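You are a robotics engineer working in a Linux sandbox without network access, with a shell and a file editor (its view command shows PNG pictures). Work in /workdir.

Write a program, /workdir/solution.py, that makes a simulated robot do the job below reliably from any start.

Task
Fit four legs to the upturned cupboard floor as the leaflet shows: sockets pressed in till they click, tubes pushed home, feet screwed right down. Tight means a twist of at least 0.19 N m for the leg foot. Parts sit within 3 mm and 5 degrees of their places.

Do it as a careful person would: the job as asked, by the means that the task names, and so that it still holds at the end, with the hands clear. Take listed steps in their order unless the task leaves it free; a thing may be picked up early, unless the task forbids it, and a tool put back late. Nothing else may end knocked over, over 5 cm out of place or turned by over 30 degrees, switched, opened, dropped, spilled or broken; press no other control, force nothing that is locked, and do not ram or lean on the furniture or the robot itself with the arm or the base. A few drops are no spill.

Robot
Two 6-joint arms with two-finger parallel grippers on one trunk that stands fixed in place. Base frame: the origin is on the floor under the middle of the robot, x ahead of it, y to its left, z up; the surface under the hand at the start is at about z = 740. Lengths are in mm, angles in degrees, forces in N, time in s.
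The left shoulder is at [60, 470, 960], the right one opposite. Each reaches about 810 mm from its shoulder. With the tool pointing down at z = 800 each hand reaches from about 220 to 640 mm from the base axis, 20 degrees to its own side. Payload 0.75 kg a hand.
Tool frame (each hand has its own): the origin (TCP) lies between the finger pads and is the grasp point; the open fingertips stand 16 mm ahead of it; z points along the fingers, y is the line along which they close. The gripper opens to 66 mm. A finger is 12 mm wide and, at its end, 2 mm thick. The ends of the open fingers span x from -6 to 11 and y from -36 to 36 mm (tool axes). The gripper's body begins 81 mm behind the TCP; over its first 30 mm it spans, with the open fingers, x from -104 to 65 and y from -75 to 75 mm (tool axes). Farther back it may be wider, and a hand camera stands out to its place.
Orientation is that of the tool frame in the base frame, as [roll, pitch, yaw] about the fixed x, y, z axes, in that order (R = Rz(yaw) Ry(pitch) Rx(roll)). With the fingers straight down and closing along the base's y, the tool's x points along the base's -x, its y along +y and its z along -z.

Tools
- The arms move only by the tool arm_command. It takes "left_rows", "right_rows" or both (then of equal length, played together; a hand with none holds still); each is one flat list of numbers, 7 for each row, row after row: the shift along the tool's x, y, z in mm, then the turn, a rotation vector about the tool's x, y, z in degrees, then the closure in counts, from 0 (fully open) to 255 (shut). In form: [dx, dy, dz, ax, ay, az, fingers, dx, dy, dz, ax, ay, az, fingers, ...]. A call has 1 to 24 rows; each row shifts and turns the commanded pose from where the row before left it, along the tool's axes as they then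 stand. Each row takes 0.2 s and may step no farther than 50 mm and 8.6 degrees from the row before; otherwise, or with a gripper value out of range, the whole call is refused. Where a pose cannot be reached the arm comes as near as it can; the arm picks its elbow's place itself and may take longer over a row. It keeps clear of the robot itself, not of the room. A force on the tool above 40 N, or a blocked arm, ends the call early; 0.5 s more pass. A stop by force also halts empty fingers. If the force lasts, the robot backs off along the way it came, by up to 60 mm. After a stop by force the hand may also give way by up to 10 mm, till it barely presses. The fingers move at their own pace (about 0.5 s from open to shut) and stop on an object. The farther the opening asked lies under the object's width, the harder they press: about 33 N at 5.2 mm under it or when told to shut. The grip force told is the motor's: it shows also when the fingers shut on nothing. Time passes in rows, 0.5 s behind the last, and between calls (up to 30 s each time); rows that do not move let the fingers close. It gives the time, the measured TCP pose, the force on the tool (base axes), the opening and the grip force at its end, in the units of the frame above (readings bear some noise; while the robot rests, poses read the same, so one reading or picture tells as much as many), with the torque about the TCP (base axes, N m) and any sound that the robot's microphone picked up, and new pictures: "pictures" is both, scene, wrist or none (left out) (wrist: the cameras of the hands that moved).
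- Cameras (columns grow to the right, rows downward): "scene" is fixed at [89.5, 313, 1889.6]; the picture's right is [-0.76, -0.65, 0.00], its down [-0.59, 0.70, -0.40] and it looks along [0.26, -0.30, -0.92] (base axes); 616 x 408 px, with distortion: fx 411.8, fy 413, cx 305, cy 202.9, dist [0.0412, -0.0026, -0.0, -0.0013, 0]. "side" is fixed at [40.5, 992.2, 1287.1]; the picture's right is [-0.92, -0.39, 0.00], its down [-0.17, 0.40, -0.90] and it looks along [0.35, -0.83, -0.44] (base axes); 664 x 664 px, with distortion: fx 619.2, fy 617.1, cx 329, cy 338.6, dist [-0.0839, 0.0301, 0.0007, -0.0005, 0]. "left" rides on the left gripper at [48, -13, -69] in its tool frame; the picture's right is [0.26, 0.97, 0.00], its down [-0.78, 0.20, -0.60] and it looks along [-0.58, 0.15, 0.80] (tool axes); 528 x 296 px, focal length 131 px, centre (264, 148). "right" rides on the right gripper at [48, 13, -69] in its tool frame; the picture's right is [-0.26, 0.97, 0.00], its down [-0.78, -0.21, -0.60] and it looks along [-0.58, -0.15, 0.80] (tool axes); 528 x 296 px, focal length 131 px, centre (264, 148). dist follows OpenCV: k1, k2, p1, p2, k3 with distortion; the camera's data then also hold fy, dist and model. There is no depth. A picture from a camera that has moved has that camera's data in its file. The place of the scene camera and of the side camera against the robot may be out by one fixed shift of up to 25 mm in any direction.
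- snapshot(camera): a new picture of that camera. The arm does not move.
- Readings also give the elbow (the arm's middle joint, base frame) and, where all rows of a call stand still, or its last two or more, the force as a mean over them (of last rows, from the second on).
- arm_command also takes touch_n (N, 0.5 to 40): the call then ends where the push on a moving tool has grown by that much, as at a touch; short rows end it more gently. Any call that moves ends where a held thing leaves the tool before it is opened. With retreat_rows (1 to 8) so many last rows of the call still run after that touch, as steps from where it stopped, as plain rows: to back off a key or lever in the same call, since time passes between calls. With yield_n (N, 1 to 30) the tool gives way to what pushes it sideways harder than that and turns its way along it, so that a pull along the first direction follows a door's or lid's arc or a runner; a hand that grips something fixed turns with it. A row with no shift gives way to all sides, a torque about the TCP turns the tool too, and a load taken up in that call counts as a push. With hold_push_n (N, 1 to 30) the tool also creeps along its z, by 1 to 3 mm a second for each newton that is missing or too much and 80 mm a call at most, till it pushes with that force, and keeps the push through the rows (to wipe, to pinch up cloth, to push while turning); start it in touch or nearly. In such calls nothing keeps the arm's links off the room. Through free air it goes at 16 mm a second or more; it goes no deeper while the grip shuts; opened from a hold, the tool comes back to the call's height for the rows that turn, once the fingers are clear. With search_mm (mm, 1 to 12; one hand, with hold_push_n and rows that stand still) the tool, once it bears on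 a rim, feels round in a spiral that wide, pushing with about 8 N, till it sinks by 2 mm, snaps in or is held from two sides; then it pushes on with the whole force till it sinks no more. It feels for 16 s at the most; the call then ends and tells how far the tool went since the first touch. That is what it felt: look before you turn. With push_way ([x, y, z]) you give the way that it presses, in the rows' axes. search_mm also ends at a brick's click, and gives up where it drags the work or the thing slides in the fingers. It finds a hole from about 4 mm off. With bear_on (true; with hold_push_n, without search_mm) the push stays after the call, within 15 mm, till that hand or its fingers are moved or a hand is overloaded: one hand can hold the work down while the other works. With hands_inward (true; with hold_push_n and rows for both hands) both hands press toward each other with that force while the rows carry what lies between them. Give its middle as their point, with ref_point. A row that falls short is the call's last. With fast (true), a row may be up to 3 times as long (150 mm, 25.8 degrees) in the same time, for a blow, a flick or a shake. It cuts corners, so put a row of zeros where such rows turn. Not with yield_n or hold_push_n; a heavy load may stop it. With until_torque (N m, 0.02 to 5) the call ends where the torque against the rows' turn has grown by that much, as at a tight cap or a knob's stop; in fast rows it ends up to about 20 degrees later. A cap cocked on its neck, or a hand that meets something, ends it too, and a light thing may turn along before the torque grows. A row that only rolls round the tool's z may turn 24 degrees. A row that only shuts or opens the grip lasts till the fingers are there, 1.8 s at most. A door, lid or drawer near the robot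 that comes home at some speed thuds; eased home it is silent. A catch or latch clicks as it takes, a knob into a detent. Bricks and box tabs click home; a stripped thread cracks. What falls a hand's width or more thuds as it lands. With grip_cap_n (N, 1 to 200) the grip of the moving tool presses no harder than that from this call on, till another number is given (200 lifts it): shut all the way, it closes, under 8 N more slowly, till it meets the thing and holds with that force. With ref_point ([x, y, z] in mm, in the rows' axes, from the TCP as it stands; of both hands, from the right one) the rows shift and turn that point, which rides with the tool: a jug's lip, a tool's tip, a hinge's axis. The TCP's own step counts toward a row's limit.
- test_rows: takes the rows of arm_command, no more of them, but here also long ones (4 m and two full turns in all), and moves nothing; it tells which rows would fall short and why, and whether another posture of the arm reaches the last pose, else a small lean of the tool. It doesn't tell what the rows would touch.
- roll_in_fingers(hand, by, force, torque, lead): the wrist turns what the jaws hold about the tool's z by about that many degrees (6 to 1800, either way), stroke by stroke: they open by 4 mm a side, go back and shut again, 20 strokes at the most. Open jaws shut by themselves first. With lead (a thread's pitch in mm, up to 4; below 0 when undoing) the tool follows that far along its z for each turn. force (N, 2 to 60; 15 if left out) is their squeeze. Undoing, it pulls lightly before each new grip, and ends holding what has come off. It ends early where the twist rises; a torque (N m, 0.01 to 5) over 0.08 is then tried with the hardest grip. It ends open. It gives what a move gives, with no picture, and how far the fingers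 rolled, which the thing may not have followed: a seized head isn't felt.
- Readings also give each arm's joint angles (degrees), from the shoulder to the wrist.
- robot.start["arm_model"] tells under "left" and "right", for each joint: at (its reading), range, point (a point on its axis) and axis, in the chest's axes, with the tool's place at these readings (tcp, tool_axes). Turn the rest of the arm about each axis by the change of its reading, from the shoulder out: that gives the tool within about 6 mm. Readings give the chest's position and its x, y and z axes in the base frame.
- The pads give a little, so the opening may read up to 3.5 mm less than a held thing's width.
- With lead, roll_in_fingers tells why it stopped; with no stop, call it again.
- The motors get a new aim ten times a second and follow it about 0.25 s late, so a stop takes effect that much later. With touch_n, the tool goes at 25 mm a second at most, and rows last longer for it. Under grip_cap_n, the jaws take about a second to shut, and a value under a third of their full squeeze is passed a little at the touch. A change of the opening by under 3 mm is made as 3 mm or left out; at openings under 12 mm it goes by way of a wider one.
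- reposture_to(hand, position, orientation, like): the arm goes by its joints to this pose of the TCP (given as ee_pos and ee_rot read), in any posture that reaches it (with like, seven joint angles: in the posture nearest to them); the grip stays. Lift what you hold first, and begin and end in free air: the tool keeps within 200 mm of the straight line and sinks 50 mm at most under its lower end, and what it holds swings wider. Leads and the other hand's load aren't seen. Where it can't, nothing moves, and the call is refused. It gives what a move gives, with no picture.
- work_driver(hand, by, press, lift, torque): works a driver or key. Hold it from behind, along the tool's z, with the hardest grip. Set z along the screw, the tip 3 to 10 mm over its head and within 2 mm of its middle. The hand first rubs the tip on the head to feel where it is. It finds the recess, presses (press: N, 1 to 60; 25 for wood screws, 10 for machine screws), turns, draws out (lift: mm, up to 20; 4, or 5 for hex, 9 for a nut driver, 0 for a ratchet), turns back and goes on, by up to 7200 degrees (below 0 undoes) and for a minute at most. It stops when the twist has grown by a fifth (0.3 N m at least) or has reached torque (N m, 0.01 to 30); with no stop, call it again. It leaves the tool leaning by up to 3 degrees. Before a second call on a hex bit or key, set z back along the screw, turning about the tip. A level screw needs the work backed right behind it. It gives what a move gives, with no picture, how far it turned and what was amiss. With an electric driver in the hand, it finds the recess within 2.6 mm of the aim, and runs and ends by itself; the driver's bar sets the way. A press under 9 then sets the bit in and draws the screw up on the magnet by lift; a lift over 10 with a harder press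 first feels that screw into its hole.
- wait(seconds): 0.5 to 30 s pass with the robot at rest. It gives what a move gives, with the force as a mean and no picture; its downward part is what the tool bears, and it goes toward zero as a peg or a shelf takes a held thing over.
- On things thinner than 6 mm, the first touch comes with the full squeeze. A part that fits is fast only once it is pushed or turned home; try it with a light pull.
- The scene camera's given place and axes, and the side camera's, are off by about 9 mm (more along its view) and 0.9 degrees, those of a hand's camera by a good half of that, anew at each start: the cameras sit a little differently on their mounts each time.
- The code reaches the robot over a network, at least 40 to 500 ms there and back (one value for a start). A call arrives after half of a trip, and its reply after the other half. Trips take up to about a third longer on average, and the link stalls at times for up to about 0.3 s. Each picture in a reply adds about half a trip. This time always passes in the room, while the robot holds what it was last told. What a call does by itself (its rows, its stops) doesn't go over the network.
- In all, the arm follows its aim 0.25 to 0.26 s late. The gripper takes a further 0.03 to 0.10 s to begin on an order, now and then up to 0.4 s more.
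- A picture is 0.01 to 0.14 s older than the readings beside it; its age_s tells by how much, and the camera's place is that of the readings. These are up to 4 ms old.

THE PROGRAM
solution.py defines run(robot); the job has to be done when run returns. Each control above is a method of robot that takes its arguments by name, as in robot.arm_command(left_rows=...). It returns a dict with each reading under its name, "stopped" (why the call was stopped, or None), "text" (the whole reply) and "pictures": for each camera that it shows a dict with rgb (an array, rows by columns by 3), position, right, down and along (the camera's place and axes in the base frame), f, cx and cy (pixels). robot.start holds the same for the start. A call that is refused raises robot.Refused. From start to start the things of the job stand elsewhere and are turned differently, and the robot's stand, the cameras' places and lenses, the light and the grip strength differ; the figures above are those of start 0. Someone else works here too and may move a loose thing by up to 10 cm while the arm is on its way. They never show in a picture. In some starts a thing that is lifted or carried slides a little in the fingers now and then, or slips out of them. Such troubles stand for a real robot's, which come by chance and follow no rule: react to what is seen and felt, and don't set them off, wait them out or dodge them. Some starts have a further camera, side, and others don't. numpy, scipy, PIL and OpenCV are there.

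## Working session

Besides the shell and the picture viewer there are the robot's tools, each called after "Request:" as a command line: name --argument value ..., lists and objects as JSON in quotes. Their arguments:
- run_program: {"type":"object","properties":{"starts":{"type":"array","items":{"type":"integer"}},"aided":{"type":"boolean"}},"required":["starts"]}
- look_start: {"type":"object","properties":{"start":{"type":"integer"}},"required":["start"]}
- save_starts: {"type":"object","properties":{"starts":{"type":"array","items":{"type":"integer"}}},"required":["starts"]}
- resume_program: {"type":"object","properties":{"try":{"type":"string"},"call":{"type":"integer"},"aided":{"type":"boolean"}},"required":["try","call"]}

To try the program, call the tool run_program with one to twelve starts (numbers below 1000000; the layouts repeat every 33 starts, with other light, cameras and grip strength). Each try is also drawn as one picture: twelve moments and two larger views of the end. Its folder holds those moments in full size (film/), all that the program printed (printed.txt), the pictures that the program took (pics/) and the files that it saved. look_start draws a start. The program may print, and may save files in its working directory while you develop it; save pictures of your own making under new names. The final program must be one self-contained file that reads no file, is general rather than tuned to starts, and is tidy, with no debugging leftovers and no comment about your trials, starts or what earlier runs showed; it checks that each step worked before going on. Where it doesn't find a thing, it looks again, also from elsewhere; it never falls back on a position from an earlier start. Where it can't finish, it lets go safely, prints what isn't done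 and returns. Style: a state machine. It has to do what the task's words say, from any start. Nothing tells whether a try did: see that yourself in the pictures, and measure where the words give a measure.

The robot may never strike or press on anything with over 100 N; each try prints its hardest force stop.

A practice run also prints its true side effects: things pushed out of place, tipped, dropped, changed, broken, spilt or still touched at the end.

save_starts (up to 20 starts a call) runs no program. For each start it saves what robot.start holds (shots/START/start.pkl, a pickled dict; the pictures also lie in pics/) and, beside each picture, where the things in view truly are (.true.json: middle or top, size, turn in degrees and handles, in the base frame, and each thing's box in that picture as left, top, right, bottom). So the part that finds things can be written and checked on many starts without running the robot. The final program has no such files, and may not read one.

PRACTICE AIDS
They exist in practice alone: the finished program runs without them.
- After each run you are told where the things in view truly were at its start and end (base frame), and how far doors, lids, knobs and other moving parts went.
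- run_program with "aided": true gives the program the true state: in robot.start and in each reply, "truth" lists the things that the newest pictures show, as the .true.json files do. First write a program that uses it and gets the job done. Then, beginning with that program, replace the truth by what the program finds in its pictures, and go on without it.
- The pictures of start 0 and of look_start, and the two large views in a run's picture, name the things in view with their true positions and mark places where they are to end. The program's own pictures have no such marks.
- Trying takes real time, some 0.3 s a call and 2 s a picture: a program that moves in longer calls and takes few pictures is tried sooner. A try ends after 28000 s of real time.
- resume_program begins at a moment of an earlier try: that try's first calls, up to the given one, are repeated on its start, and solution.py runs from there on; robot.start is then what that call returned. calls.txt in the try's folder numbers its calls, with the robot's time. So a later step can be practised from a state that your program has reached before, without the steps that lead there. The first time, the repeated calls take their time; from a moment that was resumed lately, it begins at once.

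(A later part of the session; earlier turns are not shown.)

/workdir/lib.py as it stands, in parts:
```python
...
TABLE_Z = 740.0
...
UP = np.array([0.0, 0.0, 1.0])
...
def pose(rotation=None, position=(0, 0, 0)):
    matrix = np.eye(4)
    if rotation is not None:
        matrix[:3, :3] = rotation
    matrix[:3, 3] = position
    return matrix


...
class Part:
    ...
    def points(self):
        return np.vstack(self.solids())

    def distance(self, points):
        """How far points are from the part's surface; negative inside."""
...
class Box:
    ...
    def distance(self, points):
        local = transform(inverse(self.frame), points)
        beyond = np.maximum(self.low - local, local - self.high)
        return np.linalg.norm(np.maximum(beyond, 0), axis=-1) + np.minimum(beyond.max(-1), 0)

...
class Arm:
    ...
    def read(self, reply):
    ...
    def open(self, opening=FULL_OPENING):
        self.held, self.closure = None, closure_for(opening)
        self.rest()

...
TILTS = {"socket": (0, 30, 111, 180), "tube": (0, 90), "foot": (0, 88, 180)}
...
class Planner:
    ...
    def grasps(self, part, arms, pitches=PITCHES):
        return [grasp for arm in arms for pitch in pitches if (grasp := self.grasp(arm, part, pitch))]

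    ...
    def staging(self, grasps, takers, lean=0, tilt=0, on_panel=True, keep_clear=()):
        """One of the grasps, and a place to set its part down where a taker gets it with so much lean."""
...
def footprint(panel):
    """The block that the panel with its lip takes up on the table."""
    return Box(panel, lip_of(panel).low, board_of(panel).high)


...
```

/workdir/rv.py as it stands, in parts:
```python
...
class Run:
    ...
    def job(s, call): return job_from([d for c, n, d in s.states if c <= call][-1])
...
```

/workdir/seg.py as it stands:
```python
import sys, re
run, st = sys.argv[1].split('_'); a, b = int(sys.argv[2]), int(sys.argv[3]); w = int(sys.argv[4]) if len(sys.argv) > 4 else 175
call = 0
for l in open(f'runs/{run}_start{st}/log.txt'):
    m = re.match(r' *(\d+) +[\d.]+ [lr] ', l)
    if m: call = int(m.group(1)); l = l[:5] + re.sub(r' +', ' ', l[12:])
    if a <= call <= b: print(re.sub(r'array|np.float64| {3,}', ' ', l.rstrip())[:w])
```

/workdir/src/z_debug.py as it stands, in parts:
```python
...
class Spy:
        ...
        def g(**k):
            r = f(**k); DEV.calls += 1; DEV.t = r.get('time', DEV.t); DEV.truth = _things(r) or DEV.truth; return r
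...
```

```bash
cd /workdir; python3 seg.py 041_9 1 2000 150 | grep -A22 "=== SLIDE" | grep -v "TRUE\|see_panel" | head -60
```

```text
=== SLIDE call 109 t 237 ( ([418.2,  13.6]),  ([503.2,  13.0]))
 110 r travel<go P 433.7 -33.2 966.9 z 8.7 10.4 q6 1 F 7.5 8.5 0.1 M -0.10 e [ 0.1 -1.8 -1.1 -0.2 0.3 -0.0] g 66.0
 111 r look<look_at P 433.7 -33.3 967.1 z 8.7 10.5 q6 1 F 6.4 8.1 -0.3 M -0.16 e [ 0.1 -1.7 -1.3 -0.2 0.5 -0.0] g 66.0
 112 r anchor<take_over P 433.2 -34.2 968.6 z 8.6 10.3 q6 1 F -3.8 -4.5 -3.8 M 0.00 e [ 0.1 -1.6 -1.1 -0.2 0.0 -0.0] g 66.0
 113 r rest<open P 435.0 -33.9 971.8 z 9.1 10.3 q6 1 F -2.5 -3.0 -3.4 M 0.07 e [ 0.1 -1.6 -0.5 0.2 -0.2 -0.1] g 3.4
 114 r travel<go P 646.9 -94.9 795.5 z 27.4 18.3 q6 98 F -14.7 -9.5 3.7 M 0.09 e [-0.2 -0.1 -2.2 0.2 0.3 0.4] g 3.4
 115 r hook<settle P 655.9 -94.0 779.9 z 28.4 18.9 q6 99 F -15.5 -10.1 3.3 M -0.05 e [ 0.2 -0.6 -1.3 0.1 0.3 -0.3] g 3.4
 116 r hook<settle P 651.9 -92.5 784.7 z 27.9 18.8 q6 98 F -7.1 -5.4 3.2 M -0.04 e [ 0.2 -0.5 -0.9 0.0 -0.3 -0.3] g 3.4
 117 r advance<advance_to P 651.7 -92.5 776.0 z 27.7 18.7 q6 98 F -10.7 -7.2 3.2 M -0.05 e [ 0.2 -0.8 -0.6 -0.1 -0.5 -0.2] g 3.4
 118 r advance<advance_to P 651.2 -92.7 768.9 z 27.7 18.6 q6 98 F -14.2 -9.3 3.5 M -0.08 e [ 0.2 -0.8 -0.8 -0.0 -0.5 -0.4] g 3.4
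 119 r advance<advance_to P 651.7 -92.0 764.5 z 27.7 18.7 q6 98 F -14.8 -8.7 4.0 M -0.06 e [ 0.2 -0.9 -0.4 -0.1 -0.7 -0.3] g 3.4
 120 r advance<drag P 632.2 -100.0 761.5 z 27.8 18.2 q6 100 F 15.6 6.0 2.3 M 0.00 e [ 2.5 -1.0 0.6 0.2 0.5 0.0] g 2.2
 121 r advance<drag P 606.2 -100.2 764.3 z 28.1 17.8 q6 105 F 15.0 2.7 1.1 M 0.02 e [ 3.2 -1.0 0.8 0.3 0.3 0.3] g 2.2
 122 r advance<drag P 604.6 -99.5 764.8 z 28.4 17.3 q6 107 F 11.1 -1.6 3.6 M 0.09 e [ 3.8 -0.8 0.5 0.8 0.3 -0.2] g 2.2
 123 r advance<drag P 604.4 -98.3 764.9 z 28.2 16.9 q6 108 F -4.8 -14.9 11.6 M 0.12 e [ 4.4 0.4 -0.1 0.4 -0.0 0.4] g 2.5
 124 r advance<drag P 601.9 -93.5 765.5 z 28.4 16.8 q6 110 F -0.2 -10.6 9.5 M 0.11 e [ 4.5 0.4 -0.0 0.8 -0.0 0.0] g 2.5
 125 r relax<slide_panel P 601.7 -93.1 766.0 z 28.4 17.0 q6 110 F 1.4 1.8 0.6 M -0.10 e [-0.1 -1.0 -0.5 -0.5 -0.1 0.2] g 3.1
 126 r advance<slide_panel P 609.0 -97.5 789.9 z 27.8 16.1 q6 108 F 0.2 0.5 -4.9 M -0.08 e [-0.2 -2.5 -0.8 0.1 -0.3 -0.5] g 3.4
 127 r travel<go P 400.2 -33.1 969.0 z 8.6 10.6 q6 1 F 5.7 7.5 -1.0 M -0.11 e [-0.1 -2.3 0.1 0.3 -0.3 -0.4] g 3.4
 128 r rest<open P 400.0 -32.6 969.8 z 8.5 10.7 q6 1 F 7.7 10.1 0.6 M 0.04 e [-0.1 -2.3 0.2 0.1 -0.3 -0.2] g 65.7
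 129 r look<look_at P 399.9 -32.7 969.9 z 8.5 10.7 q6 1 F 8.2 9.8 1.0 M 0.03 e [-0.1 -2.2 0.2 0.1 -0.3 -0.2] g 65.7
--
=== SLIDE call 129 t 297 ( ([423.2,  13.6]),  ([475.5,  21.1]))
 130 r travel<go P 406.6 -24.1 978.9 z 9.0 11.3 q6 1 F -8.6 -10.3 -3.8 M -0.04 e [-0.2 -0.8 -0.7 0.2 -0.1 -0.2] g 65.7
 131 r look<look_at P 406.7 -24.0 979.0 z 9.0 11.3 q6 1 F -8.4 -10.6 -3.2 M -0.06 e [-0.2 -0.8 -0.6 0.2 -0.1 -0.2] g 65.7
 132 r travel<park P 76.8 -225.0 1060.8 z 1.7 -3.5 q6 -0 F 0.8 7.2 2.4 M 0.00 e [ 0.2 -0.9 -0.2 -0.0 0.3 -0.1] g 65.7
 133 r anchor<park P 76.6 -226.2 1060.9 z 1.7 -3.6 q6 -0 F 0.4 4.1 0.4 M -0.06 e [ 0.2 -0.7 -0.3 -0.0 0.1 -0.1] g 65.7
 134 l anchor<take_over P 62.4 219.3 1059.8 z -2.1 -0.1 q6 0 F -0.2 0.8 0.1 M -0.01 e [ 0.1 -0.3 -0.6 -0.1 0.3 0.1] g 66.0
 135 l rest<open P 62.5 220.2 1059.9 z -2.0 0.1 q6 0 F 0.2 1.6 -1.9 M 0.02 e [ 0.1 -0.3 -0.6 -0.2 0.1 0.1] g 2.5
 136 l travel<go P 629.9 69.9 794.9 z 26.3 -19.5 q6 -1 F -14.2 11.3 2.9 M -0.02 e [-0.2 -1.2 -0.1 0.1 -1.0 -0.5] g 2.5
 137 l hook<settle P 628.9 62.4 781.7 z 27.4 -20.3 q6 -2 F -13.2 8.3 2.6 M 0.04 e [ 0.4 -0.8 -0.9 -0.4 -0.2 0.6] g 2.5
 138 l hook<settle P 630.4 67.6 780.6 z 26.6 -20.2 q6 -0 F -13.2 7.3 3.8 M 0.08 e [ 0.1 -0.9 -0.8 0.5 -0.6 -0.3] g 2.5
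 139 l advance<advance_to P 631.2 67.2 774.3 z 26.6 -20.3 q6 -0 F -16.3 9.5 3.0 M 0.05 e [ 0.1 -0.9 -0.4 0.4 -0.8 -0.2] g 2.5
 140 l advance<advance_to P 630.9 67.7 768.9 z 26.6 -20.2 q6 -0 F -14.4 9.1 3.9 M 0.03 e [ 0.1 -0.8 -0.6 0.4 -0.8 -0.2] g 2.5
 141 l advance<advance_to P 632.0 67.3 764.9 z 26.8 -20.3 q6 -0 F -13.7 8.5 3.3 M 0.06 e [ 0.1 -0.9 -0.5 0.4 -0.6 -0.2] g 2.5
 142 l advance<drag P 612.0 69.2 763.4 z 27.1 -20.0 q6 -3 F 16.1 -5.4 1.0 M 0.00 e [-3.0 -0.7 0.2 -0.1 0.8 -0.3] g 1.6
 143 l advance<drag P 588.0 64.7 765.6 z 27.4 -19.4 q6 -9 F 16.7 -4.3 2.9 M -0.04 e [-3.5 -0.8 0.8 -0.7 0.3 0.2] g 1.6
 144 l advance<drag P 569.4 57.7 767.1 z 27.5 -19.6 q6 -13 F 15.8 -3.0 3.2 M -0.04 e [-3.8 -0.7 1.2 0.0 -0.1 -0.8] g 1.6
 145 l advance<drag P 569.0 57.6 767.1 z 27.9 -19.7 q6 -14 F 16.9 -3.2 5.2 M -0.02 e [-4.0 -0.5 1.2 -0.2 0.2 -0.5] g 1.2
 146 l relax<slide_panel P 568.6 57.9 767.4 z 28.2 -19.5 q6 -15 F -1.3 1.7 -1.2 M -0.03 e [-0.1 -1.2 -0.7 -0.4 -0.0 0.4] g 2.5
 147 l advance<slide_panel P 574.8 59.8 795.7 z 27.5 -19.4 q6 -11 F -2.8 -0.5 -4.9 M 0.10 e [ 0.2 -2.4 -1.1 0.3 -0.1 -0.3] g 2.5
 148 l travel<go P 362.6 65.6 974.0 z 8.8 -11.3 q6 -4 F 7.4 -10.6 0.1 M 0.07 e [-0.2 -1.4 -0.6 -0.3 0.3 0.3] g 2.5
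 149 l rest<open P 361.5 66.0 973.9 z 8.6 -11.4 q6 -3 F 6.0 -8.1 0.6 M -0.01 e [-0.2 -1.3 -0.9 -0.1 0.3 -0.3] g 65.7
--
=== SLIDE call 1242 t 2492 ( ([503.2,  13.0]),  ([429.4, 7.6]))
1243 r travel<go P 363.8 -43.7 989.5 z 9.2 12.6 q6 -0 F -4.7 -9.5 -2.3 M 0.13 e [ 0.0 0.6 -1.0 0.2 0.0 0.8] g 40.6
1244 r rest<open P 363.3 -43.3 990.2 z 9.2 12.7 q6 0 F -5.2 -7.9 -2.1 M 0.11 e [-0.0 0.6 -0.9 0.1 -0.1 0.5] g 65.4
1245 r look<look_at P 363.3 -43.1 990.3 z 9.1 12.7 q6 0 F -4.9 -7.6 -2.1 M 0.06 e [ 0.0 0.6 -0.8 0.0 -0.1 0.6] g 65.4
1246 r anchor<take_over P 364.2 -42.5 981.6 z 8.8 12.0 q6 0 F -2.8 -5.1 -0.1 M 0.09 e [ 0.0 -0.4 -0.8 0.2 0.1 0.3] g 65.4
1247 r rest<open P 363.2 -42.3 980.1 z 8.3 11.8 q6 1 F -3.9 -5.5 -0.9 M -0.01 e [-0.0 -0.6 -0.7 -0.1 -0.2 0.2] g 3.4
1248 r travel<go P 278.1 -25.3 802.2 z 0.1 0.4 q6 2 F 1.3 1.9 2.4 M 0.08 e [-0.1 -0.4 -0.4 -0.1 -0.0 0.5] g 3.4
1249 r hook<settle P 278.8 -28.1 777.8 z 0.0 -0.5 q6 3 F 0.2 -0.7 3.1 M 0.07 e [ 0.1 -0.5 -0.1 0.3 -0.1 0.0] g 3.4
1250 r advance<advance_to P 278.7 -28.0 771.7 z 0.1 -0.3 q6 3 F 2.1 2.0 3.3 M 0.07 e [ 0.0 -0.3 -0.3 0.3 0.1 0.0] g 3.4
1251 r advance<advance_to P 278.4 -28.1 763.1 z 0.0 -0.4 q6 3 F 0.5 1.4 3.4 M 0.09 e [ 0.0 -0.3 -0.3 0.2 0.0 0.1] g 3.4
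1252 r advance<drag P 298.5 -24.0 765.6 z -0.2 -0.4 q6 1 F -13.0 -9.5 6.2 M -0.09 e [-2.7 -0.5 -1.0 -0.8 -0.7 -0.5] g 2.5
1253 r advance<drag P 325.5 -20.1 767.2 z -0.3 0.2 q6 -2 F -14.5 -8.5 10.2 M -0.09 e [-3.0 -0.1 -0.8 -1.2 -0.7 -0.4] g 2.5
1254 r advance<drag P 362.4 -18.1 768.2 z -0.2 0.5 q6 -6 F -16.8 -9.7 8.5 M -0.12 e [-3.4 0.0 -0.9 -1.3 -0.5 -0.4] g 2.2
1255 r relax<slide_panel P 361.7 -16.7 768.7 z -0.4 0.6 q6 -6 F 0.7 3.1 1.1 M -0.07 e [-0.3 -1.2 -0.3 -0.1 -0.1 -0.0] g 3.4
1256 r advance<slide_panel P 352.7 -21.8 798.2 z -0.7 -0.1 q6 -5 F 6.2 8.9 -3.9 M 0.11 e [ 0.1 -1.9 -0.6 0.1 0.3 0.3] g 3.4
1257 r travel<go P 430.8 -31.6 968.0 z 8.7 10.3 q6 0 F 10.9 12.8 2.0 M 0.10 e [-0.1 -2.1 -0.3 -0.1 -0.2 0.4] g 3.4
```

```bash
cd /workdir; cat src/f_survey.py
```

```text
# ---------------------------------------------------------------------------------------------
# Mapping the table
# ---------------------------------------------------------------------------------------------

RACK_HALF = np.array([165.0, 27.0])
TABLE_TRIM = 10.0
LEAFLET_HALF_WIDTH, LEAFLET_LENGTH, LEAFLET_LEAN = 210.0, 328.0, 36.0


def find_panel(view):
    """The panel's Fit in a fixed camera's picture; the camera's own error is still in it."""
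    rough = search_panel(view, flat_pose(450, 0, BOARD_Z, 0), 300, 30)
    return align([view], lambda v, frame: panel_edges(v, frame, v.blocked), rough, rough[:3, 3],
                 (1, 1, 5, 20, 20, 15), (4, 3, 2, 2))


def levelled(frame):
    return flat_pose(frame[0, 3], frame[1, 3], BOARD_Z, yaw_of(frame))


def coolness(view, panel):
    """How much bluer than the table top around the panel each pixel is."""
    warmth = view.log[..., 0] - view.log[..., 2]
    grid = level_grid(shifted(panel, UP * (TABLE_Z - BOARD_Z)), (-130, 130), (-560, 560), 10.0)
    beside = np.abs(transform(inverse(panel), grid)[..., 1]) > 350
    return np.nanmedian(view.from_above(warmth, grid)[beside]) - warmth


def find_table(view, panel):
    """The corners of the table top: from the panel outwards, where its colour first changes."""
    def extent(frame):
        grid = level_grid(frame, (0, 900), (-250, 250), 4.0)
        colours = np.ma.masked_invalid(np.stack([view.from_above(view.log[..., k], grid) for k in range(3)], -1))
        profile = np.ma.median(colours, axis=1).filled(-9.0)
        steps = np.abs(profile[3:] - profile[:-3]).max(1)
        first = np.argmax(np.r_[steps, 1.0] > 0.15)
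        return 4.0 * (first + np.argmax(np.r_[steps, 1.0][first:first + 4]) + 1.5)

    top = shifted(panel, UP * (TABLE_Z - BOARD_Z))
    left, right = (side * (380 + extent(top @ flat_pose(90, side * 380, 0, side * 90))) for side in (1, -1))
    front = -110 - max(extent(top @ flat_pose(-110, y, 0, 180)) for y in (right + 180, 0, left - 180))
    back = 250 + max(extent(top @ flat_pose(250, y, 0, 0)) for y in (right + 180, left - 180))
    return transform(top, [(front, right, 0), (back, right, 0), (back, left, 0), (front, left, 0)])


def find_racks(view, world):
    """The two wooden strips that hold parts."""
    def template(x, y):
        def within(margin):
            return (np.abs(x) < RACK_HALF[0] + margin) & (np.abs(y) < RACK_HALF[1] + margin)
        return [1.0 * within(0) - 1.0 * (within(15) & ~within(0))]

    grid = level_grid(shifted(world.panel, UP * (RACK_Z - BOARD_Z)), (-300, 400), (-600, 600), 3.0)
    wood = np.clip((view.from_above(coolness(view, world.panel), grid) + 0.15) / -0.1, -1, 1)
    red = view.from_above(view.log[..., 0], grid)
    wood[(red < np.nanpercentile(red, 70) - 0.6) | (world.inside_table(grid) < 5)] = 0
    racks = []
    for _ in range(2):
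        for block in [board_of(world.panel), lip_of(world.panel)] + racks:
            wood[block.lies_under(grid, 8)] = -1
        score, middle, angle = best_match([wood], grid, template, (-4, -2, 0, 2, 4))
        if score > 6000:
            frame = pose(world.panel[:3, :3] @ rot_z(angle), middle)
            racks.append(Box(frame, (*-RACK_HALF, TABLE_Z - RACK_Z), (*RACK_HALF, 0.0)))
    return racks


def find_leaflets(view, world):
    """The leaflet, a white sheet that leans back on its stand; a list of one or none."""
    white = np.clip((coolness(view, world.panel) - 0.05) / 0.04, -1, 1)
    across, up = np.meshgrid(np.arange(-232.5, 233, 15), np.arange(-22.5, 200, 15))
    depth = np.minimum(LEAFLET_HALF_WIDTH - np.abs(across), up)
    sheet, inside = np.stack([np.zeros_like(up), across, up], -1)[depth < 25], depth[depth < 25] > 0
    weights = np.where(inside, 1 / inside.sum(), -1 / (~inside).sum())
    feet = level_grid(shifted(world.panel, UP * (TABLE_Z - BOARD_Z)), (140, 400), (-400, 400), 10.0).reshape(-1, 3)
    best = (0.4, None)
    for yaw in np.arange(-24, 25, 3) + yaw_of(world.panel):
        rotation = rot_z(yaw) @ rot_y(LEAFLET_LEAN)
        scores = view.sample(white, view.project(feet[:, None] + sheet @ rotation.T), 0.0) @ weights
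        if scores.max() > best[0]:
            best = (scores.max(), pose(rotation, feet[np.argmax(scores)]))
    if best[1] is None:
        return []
    return [Box(best[1], (0.0, -LEAFLET_HALF_WIDTH, 0.0), (10.0, LEAFLET_HALF_WIDTH, LEAFLET_LENGTH))]


def map_table(view, panel):
    world = World(panel, find_table(view, panel))
    world.racks = find_racks(view, world)
    world.leaflets = find_leaflets(view, world)
    return world


# ---------------------------------------------------------------------------------------------
# Finding loose parts
# ---------------------------------------------------------------------------------------------

# The ways in which a part can rest: kind, tilt, number of directions tried, and how readily it is believed.
RESTING = [("socket", 0, 1, 1.0), ("socket", 30, 8, 0.98), ("socket", 111, 12, 0.88), ("socket", 180, 1, 0.9),
           ("tube", 0, 1, 1.0), ("tube", 90, 24, 0.9),
           ("foot", 0, 1, 1.0), ("foot", 78, 16, 0.9), ("foot", 180, 1, 0.9)]
BELIEF_IN_KNOWN = 1.08
NEARBY = level_grid(pose(), (-45, 46), (-45, 46), 1.5).reshape(-1, 3)


def darkness(view, plain):
    """How much darker each pixel is than the smooth brightness of the plain surfaces."""
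    y, x = (np.indices(view.size) - view.centre[::-1, None, None]) / view.size[1]
    basis = np.stack([np.ones_like(x), x, y, x * x + y * y, (x * x + y * y) ** 2], -1)
    terms, red = basis[plain][::7], view.log[..., 0][plain][::7]
    bright = red >= np.percentile(red, 35)
    for _ in range(5):
        weights = np.linalg.solve(terms[bright].T @ terms[bright] + np.diag([0, 1, 1, 0.03, 0.03]),
                                  terms[bright].T @ red[bright])
        bright = red - terms @ weights > -0.15
    return basis @ weights - view.log[..., 0]


def visible(view, part):
    """The share of a part that is in the picture and not behind the hand."""
    return np.mean(view.sample(view.blocked, view.project(part.points()), 1.0) == 0)


class Sight:
    """How much each pixel of a view speaks for (+) or against (-) a loose part; 0 where it cannot tell."""

    def __init__(self, view, world):
        self.view, self.world = view, world
        board, lip = board_of(world.panel), lip_of(world.panel)
        wood = view.mask(outline_of([board] + world.racks)) > 0
        top = (view.mask([world.table] + board.solids()) > 0) & (view.mask(outline_of(world.leaflets)) == 0)
        self.telling = (view.blocked | view.mask(outline_of([lip] + world.fitted()), grow=2)) == 0
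        self.dark, self.evidence = np.zeros(view.size), np.zeros(view.size, np.float32)
        bare = top & self.telling & ~wood
        if bare.sum() < 300:
            self.telling[:] = False
            return
        self.dark = darkness(view, top & self.telling)
        warmth = view.log[..., 0] - view.log[..., 2]
        cool = np.median(warmth[bare & (self.dark <= np.median(self.dark[bare]) + 0.1)]) - warmth
        evidence = np.clip((self.dark + 2 * np.clip(cool, -0.4, 0.2) - np.where(wood, 0.2, 0.4)) / 0.2, -1.5, 1)
        self.evidence[self.telling] = np.where(top, evidence, np.minimum(evidence, 0.2) / 2)[self.telling]

    def sharpness(self, points):
        """Pixels per mm at these points; 0 where they are not seen."""
        seen = self.view.sample(self.telling.astype(np.uint8), self.view.project(points), 0.0)
        return seen * self.view.focal[0] / np.linalg.norm(points - self.view.eye, axis=-1)

    def silhouette(self, part):
        floor = self.world.floor(part.centre)
        return self.view.mask([np.maximum(solid, (-np.inf, -np.inf, floor)) for solid in part.solids()])

    def pixel_area(self, point):
        local = self.view.local((*point[:2], LIP_Z))
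        return max(local[2], 1.0) ** 3 / np.linalg.norm(local) / self.view.focal[0] ** 2

    def score(self, part, seed):
        """The area (mm^2) that the part explains, less if it has the wrong look."""
        return cv2.sumElems(self.evidence * self.silhouette(part))[0] * self.pixel_area(seed) * self.likeness(part)

    def likeness(self, part):
        """A weight that is lower where grey looks black, or a flat end hollow, or the other way round."""
        facing = part.axis @ unit(self.view.eye - part.centre)
        end = UP * SHAPES[part.kind][-1, 2] * np.sign(facing) * (1.0 if abs(facing) > 0.6 else 0.3)
        disc = np.vstack([CIRCLE[::3] * radius for radius in (3, 6, 9, 12)])
        shades = self.view.from_above(self.dark, transform(part.frame, disc + end))
        if not np.isfinite(shades).all():
            return 0.9
        light, middle, deep = np.percentile(shades, (10, 50, 95))
        if part.kind == "tube":
            return np.interp(middle, (0.65, 1.0), (1.0, 0.7))
        weight = np.interp(middle, (0.5, 0.8), (0.7, 1.0))
        if abs(facing) < 0.6 or (part.kind == "socket" and facing < 0):
            return weight * 0.95
        hollow = np.interp(deep - light, (0.08, 0.2), (0.0, 1.0))
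        opening_seen = (facing > 0) == (part.kind == "socket")
        return weight * (0.85 + 0.15 * (hollow if opening_seen else 1 - hollow))

    def gains(self, part, offsets):
        """The evidence that the part would cover if it were shifted by each of the offsets."""
        mask = self.silhouette(part)
        x, y, width, height = cv2.boundingRect(mask)
        if not width:
            return 0.0
        shifts = np.clip(self.view.project(part.centre + offsets) - self.view.project(part.centre), -60, 60)
        pad = int(np.abs(shifts).max()) + 2
        window = np.pad(self.evidence, pad)[y:y + height + 2 * pad, x:x + width + 2 * pad]
        match = cv2.matchTemplate(window, mask[y:y + height, x:x + width].astype(np.float32), cv2.TM_CCORR)
        return self.view.sample(match, shifts + pad) * self.pixel_area(part.centre)

    def erase(self, part):
        np.minimum(self.evidence, 0, out=self.evidence, where=self.view.mask(part.solids(), grow=1) > 0)


def known_at(world, seed):
    return [part for part in world.loose if np.linalg.norm((part.centre - seed)[:2]) < 45]


def guesses_at(world, seed):
    """Parts in all resting poses at the seed, each with the belief that it gets."""
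    floor = world.floor(seed)
    kinds = [kind for kind in KINDS if not all(kind in leg for leg in world.legs)] or KINDS
    for kind, tilt, count, belief in (way for way in RESTING if way[0] in kinds):
        sunk = floor == RACK_Z and tilt == 0 and kind != "foot"
        for direction in np.arange(count) * 360 / count:
            yield resting(kind, tilt, direction, np.array([*seed[:2], TABLE_Z if sunk else floor])), belief
    for part in known_at(world, seed):
        yield part, BELIEF_IN_KNOWN


def explain(sights, world, seed):
    """The part that best explains the patch at the seed, and the area that it explains."""
    def slide(part, distance):
        offsets = NEARBY[np.linalg.norm(NEARBY, axis=1) <= distance]
        gains = sum(sight.gains(part, offsets) for sight in sights) - np.linalg.norm(offsets, axis=1)
        return Part(part.kind, shifted(part.frame, offsets[np.argmax(gains)]))

    def score(part):
        return np.mean([sight.score(part, seed) for sight in sights])

    def plausibility(part):
        blocks = [lip_of(world.panel)] + [board_of(world.panel)] * (world.floor(part.centre) != BOARD_Z)
        return np.interp(min(block.distance(part.points()).min() for block in blocks), (-9, -4), (0.6, 1.0))

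    guesses = [(slide(part, 45 if part.kind == "tube" else 20), belief) for part, belief in guesses_at(world, seed)]
    guesses.sort(key=lambda guess: -guess[1] * plausibility(guess[0]) * score(guess[0]))
    ways = [(part.kind, round(part.tilt)) for part, _ in guesses]
    varied = [guess for k, guess in enumerate(guesses) if ways[:k].count(ways[k]) < 3]
    results = []
    for part, belief in varied[:8]:
        turns = (8, 8, 8) if 10 < part.tilt < 60 else (2, 2, 12) if 60 < part.tilt < 170 else (2, 2, 2)
        fit = align_part([sight.view for sight in sights], slide(part, 10), outline_of([lip_of(world.panel)]),
                         (*turns, 5, 5, 2), (5, 4, 3, 2), floor=world.floor(part.centre))
        part = Part(part.kind, fit.frame)
        if any(other.kind == part.kind and abs(other.tilt - part.tilt) < 12 for other in known_at(world, seed)):
            belief = BELIEF_IN_KNOWN
        results.append((part, belief * plausibility(part) * (0.45 + 0.55 * fit.share) * score(part)))
    part, area = max(results, key=lambda result: result[1])
    # The ends of a tube look much alike, so what is known of them is kept.
    if any(other.kind == part.kind == "tube" and other.axis @ part.axis < -0.9 for other in known_at(world, seed)):
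        part = part.flipped()
    return part, area


def find_parts(views, world, middle, radius):
    """Explains the dark patches within a radius by loose parts, the plainest patch first."""
    sights = [Sight(view, world) for view in views]
    grid = level_grid(pose(None, (*middle[:2], LIP_Z - 5)), (-radius, radius), (-radius, radius), 4.0)
    untried = (np.linalg.norm((grid - middle)[..., :2], axis=-1) < radius) & (world.inside_table(grid) > -25)
    points = grid[untried]
    pixels, weights = [s.view.project(points) for s in sights], np.array([s.sharpness(points) ** 2 for s in sights])
    found, level, inside = [], np.zeros(untried.shape), untried.copy()
    while len(found) < 16:
        layers = [sight.view.sample(sight.evidence, at, 0.0) for sight, at in zip(sights, pixels)]
        level[inside] = np.clip(np.sum(weights * layers, 0) / (weights.sum(0) + 1e-3), -0.3, 1)
        strength = np.where(untried, cv2.GaussianBlur(level, (0, 0), 2.2), 0)
        if strength.max() < 0.35:
            break
        seed = grid[np.unravel_index(np.argmax(strength), strength.shape)]
        untried &= np.linalg.norm(grid - seed, axis=-1) > 15
        around = seed + np.vstack([CIRCLE[::4] * 35, CIRCLE[::4] * 20 + UP * 60])
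        sharpness = [np.mean(values) * np.mean(values > 0) ** 3 for values in (s.sharpness(around) for s in sights)]
        sharpest = [sights[k] for k in np.argsort(sharpness)[-3:] if sharpness[k] >= 0.5 * max(sharpness)]
        part, area = explain(sharpest, world, seed)
        if area > 600 and all(other.distance(part.centre) > 8 for other in found):
            found.append(part)
            for sight in sights:
                sight.erase(part)
    return found


def update_parts(views, world, middle, radius):
    """Replaces what is known of the loose parts within a radius by what the views show plainly."""
    def seen(part):
        return max(visible(view, part) for view in views)

    found = [part for part in find_parts(views, world, middle, radius + 25) if seen(part) > 0.7]
    world.loose = found + [part for part in world.loose
                           if (np.linalg.norm((part.centre - middle)[:2]) > radius or seen(part) < 0.8)
                           and all(other.distance(part.centre) > 8 for other in found)]
```

```bash
cd /workdir; python3 seg.py 045_25 640 990 170 | grep -v "^ *[0-9]* *[lr] " | grep -v "see_load\|see_seat\|see_panel" | cut -c1-170 | head -90
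```

```text
 TRUE tube(287,-280,800.0 t0 y-90) pane(410,8,758.0 t0 y-90)
 find_parts 0.3s tube(298.8,-275.1,797.0 t0.1)
 TRUE tube(287,-280,800.0 t0 y-90) pane(410,8,758.0 t0 y-90)
 align_part tube(298.9,-275.1,797.2 t0.2) 89 0.96
=== FIT call 650 t 1302
 TRUE tube(490,-126,873.0 t0 y0) sock(494,-126,765.5 t0 y15) pane(410,8,758.0 t0 y-90)
 TRUE tube(493,-124,856.0 t1 y0) sock(494,-126,765.5 t0 y15) pane(410,8,758.0 t0 y-90)
=== CHOOSE call 674 t 1351
=== PICK call 674 t 1351 right tube(537.1,-502.6,756.1 t90.6) pitch 55 open 54 -> tube(340.0,40.0,818.0 t0.0)
 TRUE tube(521,-511,757.0 t90 y-50)
 find_parts 0.6s tube(536.7,-503.3,757.2 t89.8) foot(553.0,-377.0,760.7 t0.7)
 TRUE tube(521,-511,757.0 t90 y-50)
 align_part tube(536.4,-503.9,757.7 t90.3) 92 0.88
!!! TROUBLE stopped in row 6 (right hand): the held thing left the tool; the commanded pose is now the measured one
=== RECOVER call 688 t 1383
 TRUE pane(411,9,758.0 t0 y-90)
 TRUE
 TRUE tube(504,-499,757.0 t90 y-54)
 find_parts 0.7s foot(553.0,-375.6,759.6 t0.9) tube(520.4,-489.7,757.5 t89.2)
=== CHOOSE call 702 t 1410
=== PICK call 702 t 1410 right tube(520.4,-489.7,757.5 t89.2) pitch -55 open 54 -> tube(340.0,40.0,818.0 t0.0)
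 TRUE tube(504,-499,757.0 t90 y-54)
 find_parts 0.3s tube(517.9,-492.5,758.3 t92.4)
 TRUE tube(504,-499,757.0 t90 y-54)
 TRUE tube(504,-499,757.0 t90 y-54)
 find_parts 0.6s foot(552.9,-375.7,759.9 t1.7) tube(520.8,-489.6,757.5 t90.8)
=== CHOOSE call 711 t 1428
=== PICK call 711 t 1428 right tube(602.2,-93.0,797.8 t0.0) pitch 50 open 54 -> tube(380.0,60.0,818.0 t0.0)
 TRUE tube(591,-104,800.0 t0 y64) pane(411,9,758.0 t0 y-90)
 find_parts 0.3s tube(601.6,-89.9,799.7 t0.5)
 TRUE tube(591,-104,800.0 t0 y64) pane(411,9,758.0 t0 y-90)
 align_part tube(602.1,-91.1,796.8 t0.6) 86 0.90
=== SET_DOWN call 728 t 1461
 TRUE tube(375,55,851.0 t1 y90) pane(411,9,758.0 t0 y-90)
=== CHOOSE call 741 t 1486
=== PICK call 741 t 1486 left tube(379.3,63.4,814.1 t0.0) pitch 0 open 54 -> hole 0
 TRUE tube(372,57,818.0 t0 y86) pane(411,9,758.0 t0 y-90)
 find_parts 0.2s tube(379.5,63.6,814.3 t0.5)
 TRUE tube(372,57,818.0 t0 y86) pane(411,9,758.0 t0 y-90)
 align_part tube(379.4,63.4,814.4 t0.3) 109 1.00
=== FIT call 757 t 1516
 TRUE tube(322,163,868.5 t1 y87) sock(325,165,765.5 t0 y-104) pane(411,9,758.0 t0 y-90)
 TRUE tube(325,165,857.5 t1 y87) sock(325,165,765.5 t0 y-104) pane(411,9,758.0 t0 y-90)
=== CHOOSE call 779 t 1555
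=== PICK call 779 t 1555 right tube(520.8,-489.6,757.5 t90.8) pitch 100 open 50 -> tube(520.0,-500.0,757.0 t90.0)
 TRUE tube(504,-499,757.0 t90 y-54)
 find_parts 0.3s tube(520.2,-489.9,757.8 t91.2)
 TRUE tube(504,-499,757.0 t90 y-54)
 align_part tube(518.9,-490.8,757.7 t92.8) 121 0.86
=== SET_DOWN call 796 t 1587
 TRUE
=== CHOOSE call 806 t 1609
=== PICK call 806 t 1609 right tube(518.1,-497.5,757.3 t89.7) pitch 55 open 54 -> tube(340.0,40.0,818.0 t0.0)
 TRUE tube(507,-512,757.0 t90 y-49)
 find_parts 0.2s tube(523.1,-504.3,758.1 t89.3)
 TRUE tube(507,-512,757.0 t90 y-49)
 align_part tube(523.1,-504.8,758.4 t89.9) 72 0.67
=== SET_DOWN call 820 t 1635
 TRUE tube(334,33,848.0 t178 y-78) pane(411,9,758.0 t0 y-90)
=== CHOOSE call 834 t 1667
=== PICK call 834 t 1667 left tube(336.7,43.4,819.0 t0.0) pitch 0 open 54 -> hole 2
 TRUE tube(330,36,818.0 t180 y-77) pane(411,9,758.0 t0 y-90)
 find_parts 0.2s tube(337.9,41.7,813.5 t0.5)
 TRUE tube(330,36,818.0 t180 y-77) pane(411,9,758.0 t0 y-90)
 align_part tube(337.8,41.7,811.4 t1.3) 92 0.84
=== FIT call 851 t 1700
 TRUE tube(493,167,877.0 t178 y-150) sock(495,165,765.5 t0 y173) pane(411,9,758.0 t0 y-90)
 TRUE tube(497,167,860.0 t179 y-150) sock(495,165,765.5 t0 y173) pane(411,9,758.0 t0 y-90)
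 TRUE tube(494,164,863.0 t177 y-149) sock(495,165,765.5 t0 y173) pane(411,9,758.0 t0 y-90)
 TRUE tube(494,166,858.0 t176 y-148) sock(495,165,765.5 t0 y173) pane(411,9,758.0 t0 y-90)
 TRUE tube(493,163,862.0 t174 y-148) sock(495,165,765.5 t0 y172) pane(411,9,758.0 t0 y-90)
 TRUE tube(494,164,858.0 t176 y-148) sock(495,165,765.5 t0 y172) pane(411,9,758.0 t0 y-90)
 TRUE tube(495,166,860.0 t179 y-146) sock(495,166,765.5 t0 y172) pane(410,9,758.0 t0 y-90)
 TRUE tube(497,167,859.0 t178 y-145) sock(495,166,765.5 t0 y172) pane(410,9,758.0 t0 y-90)
!!! TROUBLE the tube does not go into its seat
=== RECOVER call 965 t 1927
 TRUE tube(384,22,952.0 t173 y-67) pane(410,9,758.0 t0 y-90)
=== SET_DOWN call 971 t 1937
!!! TROUBLE no posture for setting the tube down
=== RECOVER call 971 t 1937
 TRUE tube(355,58,939.0 t159 y-68) pane(410,9,758.0 t0 y-90)
=== SET_DOWN call 977 t 1945
!!! TROUBLE no posture for setting the tube down
=== RECOVER call 977 t 1945
 TRUE tube(356,56,946.0 t159 y-68) pane(410,9,758.0 t0 y-90)
=== SET_DOWN call 983 t 1953
!!! TROUBLE no posture for setting the tube down
=== RECOVER call 983 t 1953
 TRUE tube(355,57,945.0 t159 y-68) pane(410,9,758.0 t0 y-90)
=== SET_DOWN call 989 t 1960
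```

```bash
cd /workdir; cat > t51.py <<'EOF'
import glob, re
for f in sorted(glob.glob('runs/04[0-5]_start*/log.txt')):
    L = open(f).read().split('\n')
    for i, l in enumerate(L):
        m = re.match(r'=== PICK call (\d+) t \d+ (\w+) (tube|foot|sock)\(([^)]*) t([\d.]+)\) pitch (-?\d+)', l)
        if m and (float(m.group(5)) > 60 or (m.group(3) == 'tube' and abs(int(m.group(6))) > 40)):
            out = []
            for k in L[i+1:]:
                if k.startswith('=== PICK') or k.startswith('=== CHOOSE') or k.startswith('=== REC'): break
                if 'shut<grip' in k or 'advance<pick' in k or 'look<set_down' in k:
                    z = re.search(r'P +\S+ +\S+ +(\S+)', k).group(1); g = re.search(r' g +([\d.]+)', k).group(1); out.append(f'{z}/{g}')
                if 'TROUBLE' in k: out.append(k[12:50])
            if out: print(f[5:16], m.group(1), m.group(3), 'z', m.group(4).split(',')[2], 't', m.group(5), 'p', m.group(6), *out)
EOF
python3 t51.py | sort -k3,3 -s
```

```text
044_start1/ 1088 foot z 764.7 t 79.4 p 45 768.8/53.6 795.4/53.6 804.1/53.6
044_start2/ 1066 foot z 765.2 t 80.9 p 45 767.1/53.6 792.9/53.6 803.4/53.6
044_start27 1225 foot z 766.3 t 78.8 p 55 768.1/53.0 796.3/53.0 801.9/53.0
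045_start11 1099 foot z 765.3 t 78.9 p 55 774.0/53.8 801.0/53.8 806.3/53.8
045_start24 1175 foot z 765.9 t 77.9 p 38 771.8/53.8 799.4/53.8 807.9/53.8
045_start27 1014 foot z 766.9 t 80.5 p 45 772.8/54.4 797.9/54.4 809.6/54.4
045_start31 1225 foot z 764.9 t 77.9 p 38 772.2/54.3 799.6/54.3 809.0/54.3
045_start9/ 1509 foot z 764.2 t 78.2 p 38 771.1/53.9 798.9/53.9 807.9/53.9
044_start24 162 sock z 768.9 t 111.8 p -130 765.1/53.9 793.3/53.9 792.3/53.9
044_start24 825 sock z 759.3 t 178.8 p -150 762.6/53.4 788.0/53.4 794.8/53.4
044_start24 861 sock z 763.8 t 109.5 p 80 757.5/36.0 786.2/36.0 805.8/36.0
044_start27 160 sock z 765.8 t 111.5 p -130 766.0/54.7 794.4/54.7 794.5/54.7
044_start27 764 sock z 759.2 t 179.5 p 150 764.9/54.7 791.1/54.7 795.4/54.7
044_start27 792 sock z 765.3 t 111.3 p 80 758.1/37.4 784.9/37.4 805.1/37.4
044_start31 162 sock z 767.6 t 111.4 p -130 766.9/54.6 792.3/54.6 794.7/54.6
045_start25 188 sock z 763.3 t 111.5 p -130 768.1/55.5 796.9/55.5 793.9/55.5
045_start25 456 sock z 759.1 t 179.9 p 150 767.3/56.0 791.8/56.0 799.1/56.0
045_start25 484 sock z 764.4 t 110.4 p 80 763.5/38.5 790.4/38.5 810.5/38.5
045_start27 159 sock z 764.6 t 111.9 p -130 769.7/55.8 799.9/55.8 796.5/55.8
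045_start27 458 sock z 759.8 t 179.2 p 150 769.4/56.4 793.8/56.4 800.1/56.4
045_start27 485 sock z 765.2 t 111.3 p 80 765.6/38.8 794.5/38.8 805.9/38.8
045_start31 167 sock z 766.4 t 112.0 p -130 773.4/56.3 799.4/56.3 796.9/56.3
045_start31 466 sock z 760.1 t 178.4 p 150 768.9/55.9 791.6/55.9 798.3/55.9
045_start31 497 sock z 766.1 t 110.6 p 80 763.2/38.1 791.4/38.1 804.1/37.9
045_start9/ 162 sock z 764.8 t 111.1 p 140 771.3/55.8 796.1/55.8 795.3/55.8
045_start9/ 597 sock z 759.1 t 179.7 p 150 769.7/56.4 796.7/56.4 803.0/56.4
045_start9/ 627 sock z 765.5 t 110.8 p 80 764.4/38.4 792.3/38.4 806.1/38.4
041_start26 333 tube z 798.7 t 0.0 p -45 841.1/31.7 870.7/31.7 893.3/30.8
041_start3/ 448 tube z 780.3 t 96.8 p -55 776.6/31.0 798.8/31.0 888.0/31.0
042_start52 465 tube z 802.7 t 0.0 p 45 848.2/32.1 866.5/32.1 896.0/32.1
044_start1/ 211 tube z 795.2 t 0.0 p -45 840.6/31.0 870.7/31.0 789.1/30.8
044_start1/ 603 tube z 756.1 t 87.8 p 50 753.7/31.8 781.2/31.8 891.6/31.8
044_start11 160 tube z 798.4 t 0.0 p -45 841.2/31.7 872.4/31.7 788.3/31.5
044_start11 608 tube z 757.0 t 92.6 p -120 757.1/32.2 783.6/32.2 no posture for setting the tube down
044_start13 194 tube z 797.7 t 0.0 p -45 842.3/31.2 873.0/31.2 no posture for setting the tube down
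044_start13 228 tube z 799.4 t 0.0 p -45 841.1/31.5 871.7/31.5 788.3/31.5
044_start13 2994 tube z 759.8 t 97.8 p 100 758.6/27.0 784.8/27.0 no posture for setting the tube down
044_start2/ 180 tube z 796.5 t 0.0 p -45 841.7/31.0 871.3/31.0 no posture for setting the tube down
044_start2/ 213 tube z 799.5 t 0.0 p -55 842.9/31.3 872.9/31.3 no posture for setting the tube down
044_start2/ 247 tube z 797.9 t 0.0 p -55 843.5/30.7 872.5/30.7 no posture for setting the tube down
044_start2/ 319 tube z 775.2 t 90.3 p 55 776.7/31.9 803.8/31.9 871.1/31.9
044_start24 243 tube z 798.2 t 0.0 p -55 843.8/31.0 872.3/31.0 no posture for setting the tube down
044_start24 274 tube z 798.5 t 0.0 p -55 842.6/30.8 873.0/30.8 no posture for setting the tube down
044_start24 304 tube z 813.4 t 0.0 p -45 858.7/31.4 886.0/31.4 no posture for setting the tube down
044_start25 165 tube z 798.2 t 0.0 p -45 841.9/30.8 872.0/30.8 no posture for setting the tube down
044_start25 201 tube z 799.0 t 0.0 p -45 841.6/31.0 873.5/31.0 no posture for setting the tube down
044_start25 232 tube z 800.1 t 0.0 p -45 841.6/31.8 870.8/31.8 788.6/31.8
044_start25 951 tube z 759.1 t 86.4 p 70 757.1/32.0 783.4/32.0 no posture for setting the tube down
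044_start27 212 tube z 800.3 t 0.0 p -45 843.0/31.3 873.2/31.3 786.2/31.3
044_start27 954 tube z 758.9 t 87.3 p -45 757.8/32.0 786.3/31.6 894.5/31.6
044_start31 215 tube z 798.3 t 0.0 p -45 841.6/31.6 871.4/31.6 788.7/31.5
045_start11 163 tube z 798.3 t 0.0 p -45 840.7/31.5 870.9/31.5 786.7/30.9
045_start11 538 tube z 756.2 t 91.2 p 55 759.1/32.0 790.3/32.0 893.6/31.7
045_start13 223 tube z 797.4 t 0.0 p -45 842.2/31.2 871.8/31.2 788.4/31.2
045_start23 181 tube z 799.8 t 0.0 p -55 845.4/32.0 873.3/32.0 792.9/32.0
045_start23 640 tube z 756.3 t 90.6 p 55 762.0/32.3 790.5/26.9 stopped in row 10 (right hand): the he
045_start24 213 tube z 800.8 t 0.0 p -45 841.9/30.7 870.7/30.7 787.2/30.6
045_start24 612 tube z 757.5 t 87.5 p 50 761.7/31.9 785.7/31.9 896.2/31.9
045_start25 239 tube z 798.1 t 0.0 p -45 842.4/30.8 872.5/30.8 788.8/30.8
045_start25 674 tube z 756.1 t 90.6 p 55 762.3/32.0 789.2/0.0 stopped in row 6 (right hand): the hel
045_start25 711 tube z 797.8 t 0.0 p 50 845.4/32.2 868.0/32.2 895.7/32.0
045_start25 779 tube z 757.5 t 90.8 p 100 766.2/32.2 793.5/32.2 793.1/32.2
045_start25 806 tube z 757.3 t 89.7 p 55 762.5/32.2 791.4/32.2 896.1/32.2
045_start27 213 tube z 798.7 t 0.0 p -45 843.1/31.3 872.7/31.3 788.1/31.3
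045_start27 727 tube z 757.8 t 91.0 p 90 761.3/32.0 790.4/32.0 785.1/32.0
045_start27 764 tube z 757.1 t 92.3 p 100 765.8/28.2 795.5/28.2 795.0/28.2
045_start27 792 tube z 755.9 t 90.0 p -45 760.1/31.6 787.6/31.6 896.6/31.6
045_start31 221 tube z 798.3 t 0.0 p -45 842.0/31.5 872.5/31.5 787.7/31.5
045_start31 734 tube z 757.5 t 87.4 p 50 761.8/31.9 790.3/31.9 899.6/31.9
045_start9/ 217 tube z 799.0 t 0.0 p -45 841.3/31.3 871.1/31.3 788.3/31.3
045_start9/ 933 tube z 754.4 t 89.8 p 90 757.3/31.3 786.3/31.3 781.5/31.3
045_start9/ 970 tube z 755.4 t 90.5 p 90 757.6/31.9 786.2/31.9 782.1/31.9
045_start9/ 997 tube z 752.8 t 90.4 p 55 759.2/31.9 786.3/31.9 893.7/31.9
```

```bash
cd /workdir; grep -n "TROUBLE\|toppled at" runs/045_start13/log.txt | head -8; python3 seg.py 045_13 250 330 200 | grep -v "^ *[0-9]* *[lr] " | head -40; grep -n "^SHAPES" -A6 src/*.py | head -12
```

```text
404:!!! TROUBLE a foot is in the panel's way
426:!!! TROUBLE a foot is in the panel's way
448:!!! TROUBLE a foot is in the panel's way
470:!!! TROUBLE a foot is in the panel's way
492:!!! TROUBLE a foot is in the panel's way
514:!!! TROUBLE a foot is in the panel's way
536:!!! TROUBLE a foot is in the panel's way
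558:!!! TROUBLE a foot is in the panel's way
 TRUE
 TRUE tube(556,-437,757.0 t90 y-39)
 TRUE pane(460,59,758.0 t0 y-90)
 TRUE pane(460,59,758.0 t0 y-90)
 TRUE pane(460,59,758.0 t0 y-90)
 TRUE pane(460,59,758.0 t0 y-90)
 TRUE
 TRUE sock(317,458,760.5 t0 y92)
 TRUE
 TRUE
 TRUE sock(540,467,760.5 t0 y-135) pane(460,59,758.0 t0 y-90)
 TRUE pane(460,59,758.0 t0 y-90)
 TRUE pane(460,59,758.0 t0 y-90)
 TRUE pane(460,59,758.0 t0 y-90)
 TRUE pane(460,59,758.0 t0 y-90)
 TRUE pane(460,59,758.0 t0 y-90)
 TRUE
 find_parts 8.9s foot(770.3,313.7,757.8 t1.1) foot(554.6,-313.6,760.6 t0.7) foot(447.1,-399.4,762.1 t2.6) foot(534.8,303.7,764.5 t77.0) sock(319.5,460.9,760.8 t0.7) sock(427.6,350.0,760.0 t0.7) sock(5
=== CHOOSE call 288 t 624
=== SLIDE call 288 t 624 ( ([361.5,  83.4]),  ([461.5,  73.5]))
!!! TROUBLE a foot is in the panel's way
=== RECOVER call 288 t 624
 TRUE pane(460,59,758.0 t0 y-90)
 see_panel 0.4s ( ([464.1,  73.2, 758.6]),  ([ 0.2, -0.4,  0.9]))
 TRUE sock(560,589,766.0 t111 y89)
 TRUE sock(560,589,766.0 t111 y89)
 see_panel 0.1s None
 find_parts 0.6s sock(560.5,595.8,765.3 t112.0)
=== CHOOSE call 300 t 656
=== SLIDE call 300 t 656 ( ([361.5,  83.4]),  ([464.1,  73.2]))
!!! TROUBLE a foot is in the panel's way
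=== RECOVER call 300 t 656
 TRUE pane(460,59,758.0 t0 y-90)
 see_panel 0.4s ( ([463.7,  73.6, 758.7]),  ([ 0.1, -0.3,  0.9]))
 TRUE sock(560,589,766.0 t111 y89)
 TRUE
 see_panel 0.1s None
 find_parts 1.1s sock(560.0,595.8,764.8 t111.7) sock(542.0,472.7,758.4 t0.6)
=== CHOOSE call 312 t 681
=== SLIDE call 312 t 681 ( ([361.5,  83.4]),  ([463.7,  73.6]))
src/a_geometry.py:36:SHAPES = {
src/a_geometry.py-37-    "hole": np.array([[HOLE_RADIUS, -0.1, 0.1]]),
src/a_geometry.py-38-    "socket": np.array([[7.0, -20.5, -7.5], [29.0, -7.5, -2.5], [20.0, -2.5, 20.5]]),
src/a_geometry.py-39-    "tube": np.array([[15.0, -60.0, -37.0], [17.0, -37.0, 60.0]]),
src/a_geometry.py-40-    "foot": np.array([[21.5, -20.5, 10.5], [28.0, 10.5, 20.5]]),
src/a_geometry.py-41-}
src/a_geometry.py-42-BORE_RADIUS, BORE_TOP = 15.8, 18.5
```

```bash
cd /workdir; cat > t52.py <<'EOF'
from rv import *
r = Run('045_start13'); job = r.job(288); w = job.world
np.set_printoptions(precision=1, suppress=True)
print(w.panel[:3,3], [b.frame[:3,3] for b in w.racks])
goal = job.panel_goal
swept = [footprint(pose(goal[:3, :3], place)) for place in np.linspace(w.panel[:3, 3], goal[:3, 3], 6)]
for part in w.loose:
    low = part.points() * (1, 1, 0) + UP * (TABLE_Z + 5)
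    d = [box.distance(low).min() for box in swept]
    print(part.kind, part.centre, round(part.tilt), np.array(d))
    if min(d[1:]) < 9:
        gs = job.planner.grasps(part, job.arms); print([(g.arm.side, g.pitch) for g in gs])
        for tilt in TILTS[part.kind]:
            print(tilt, job.planner.staging(gs, job.arms, tilt=tilt, on_panel=False, keep_clear=swept) is not None)
        print(part.axis)
EOF
python3 t52.py; python3 seg.py 045_13 100 260 170 | grep "===\|toppled" | head -20
```

```text
[461.5  73.5 758. ] [array([470.4, 346.5, 756. ]), array([ 470.7, -220.5,  756. ])]
foot [770.3 313.7 757.8] 1 [155.2 174.4 193.8 213.4 232.9 252.5]
foot [ 554.6 -313.6  760.6] 1 [137.1 139.1 141.1 144.9 150.4 158.2]
foot [ 447.1 -399.4  762.1] 3 [222.9 224.9 226.9 228.9 230.9 232.9]
foot [534.8 303.7 764.5] 77 [ 0.1 -1.9 -3.9 -5.   1.4 20. ]
[]
0 False
88 False
180 False
[-1.  -0.1  0.2]
socket [319.5 460.9 760.8] 1 [158.9 156.4 154.4 152.4 150.4 148.4]
socket [427.6 350.  760. ] 1 [47.4 45.4 43.4 41.4 39.4 37.4]
socket [543.  473.2 759.5] 1 [170.7 168.7 166.7 165.1 165.4 167.6]
socket [560.6 595.6 765.6] 112 [293.4 291.4 289.4 288.2 288.5 290.1]
tube [ 560.3 -431.7  757.4] 91 [227.6 230.1 234.3 240.1 247.4 256. ]
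tube [ 639.1 -104.2  800.3] 1 [ 29.9  49.9  69.9  89.9 109.9 129.9]
tube [ 512.5 -226.   799.5] 0 [60.5 62.5 64.5 66.5 68.5 72.9]
tube [ 291.1 -227.4  800.4] 2 [70.  64.6 64.1 66.  68.  70. ]
=== PICK call 118 t 256 left sock(515.8,350.0,762.4 t0.0) pitch 0 open 60 -> sock(560.0,600.0,761.3 t30.0)
=== SET_DOWN call 135 t 304
=== PICK call 145 t 325 left sock(562.8,600.7,760.0 t31.0) pitch 70 open 60 -> sock(560.0,600.0,766.2 t111.0)
=== PICK call 158 t 354 left sock(562.4,600.0,760.0 t30.2) pitch 70 open 60 -> sock(560.0,600.0,766.2 t111.0)
=== PICK call 171 t 385 left sock(562.0,600.4,759.8 t30.4) pitch 70 open 60 -> sock(560.0,600.0,766.2 t111.0)
=== SET_DOWN call 186 t 418
=== PICK call 197 t 442 left foot(456.1,575.3,758.4 t0.0) pitch -30 open 66 -> foot(550.4,346.5,783.6 t88.0)
=== SET_DOWN call 211 t 469
=== PICK call 223 t 495 right tube(428.0,-226.1,797.4 t0.0) pitch -45 open 54 -> tube(560.0,-440.0,757.0 t90.0)
=== SET_DOWN call 239 t 529
=== SURVEY call 249 t 550
```

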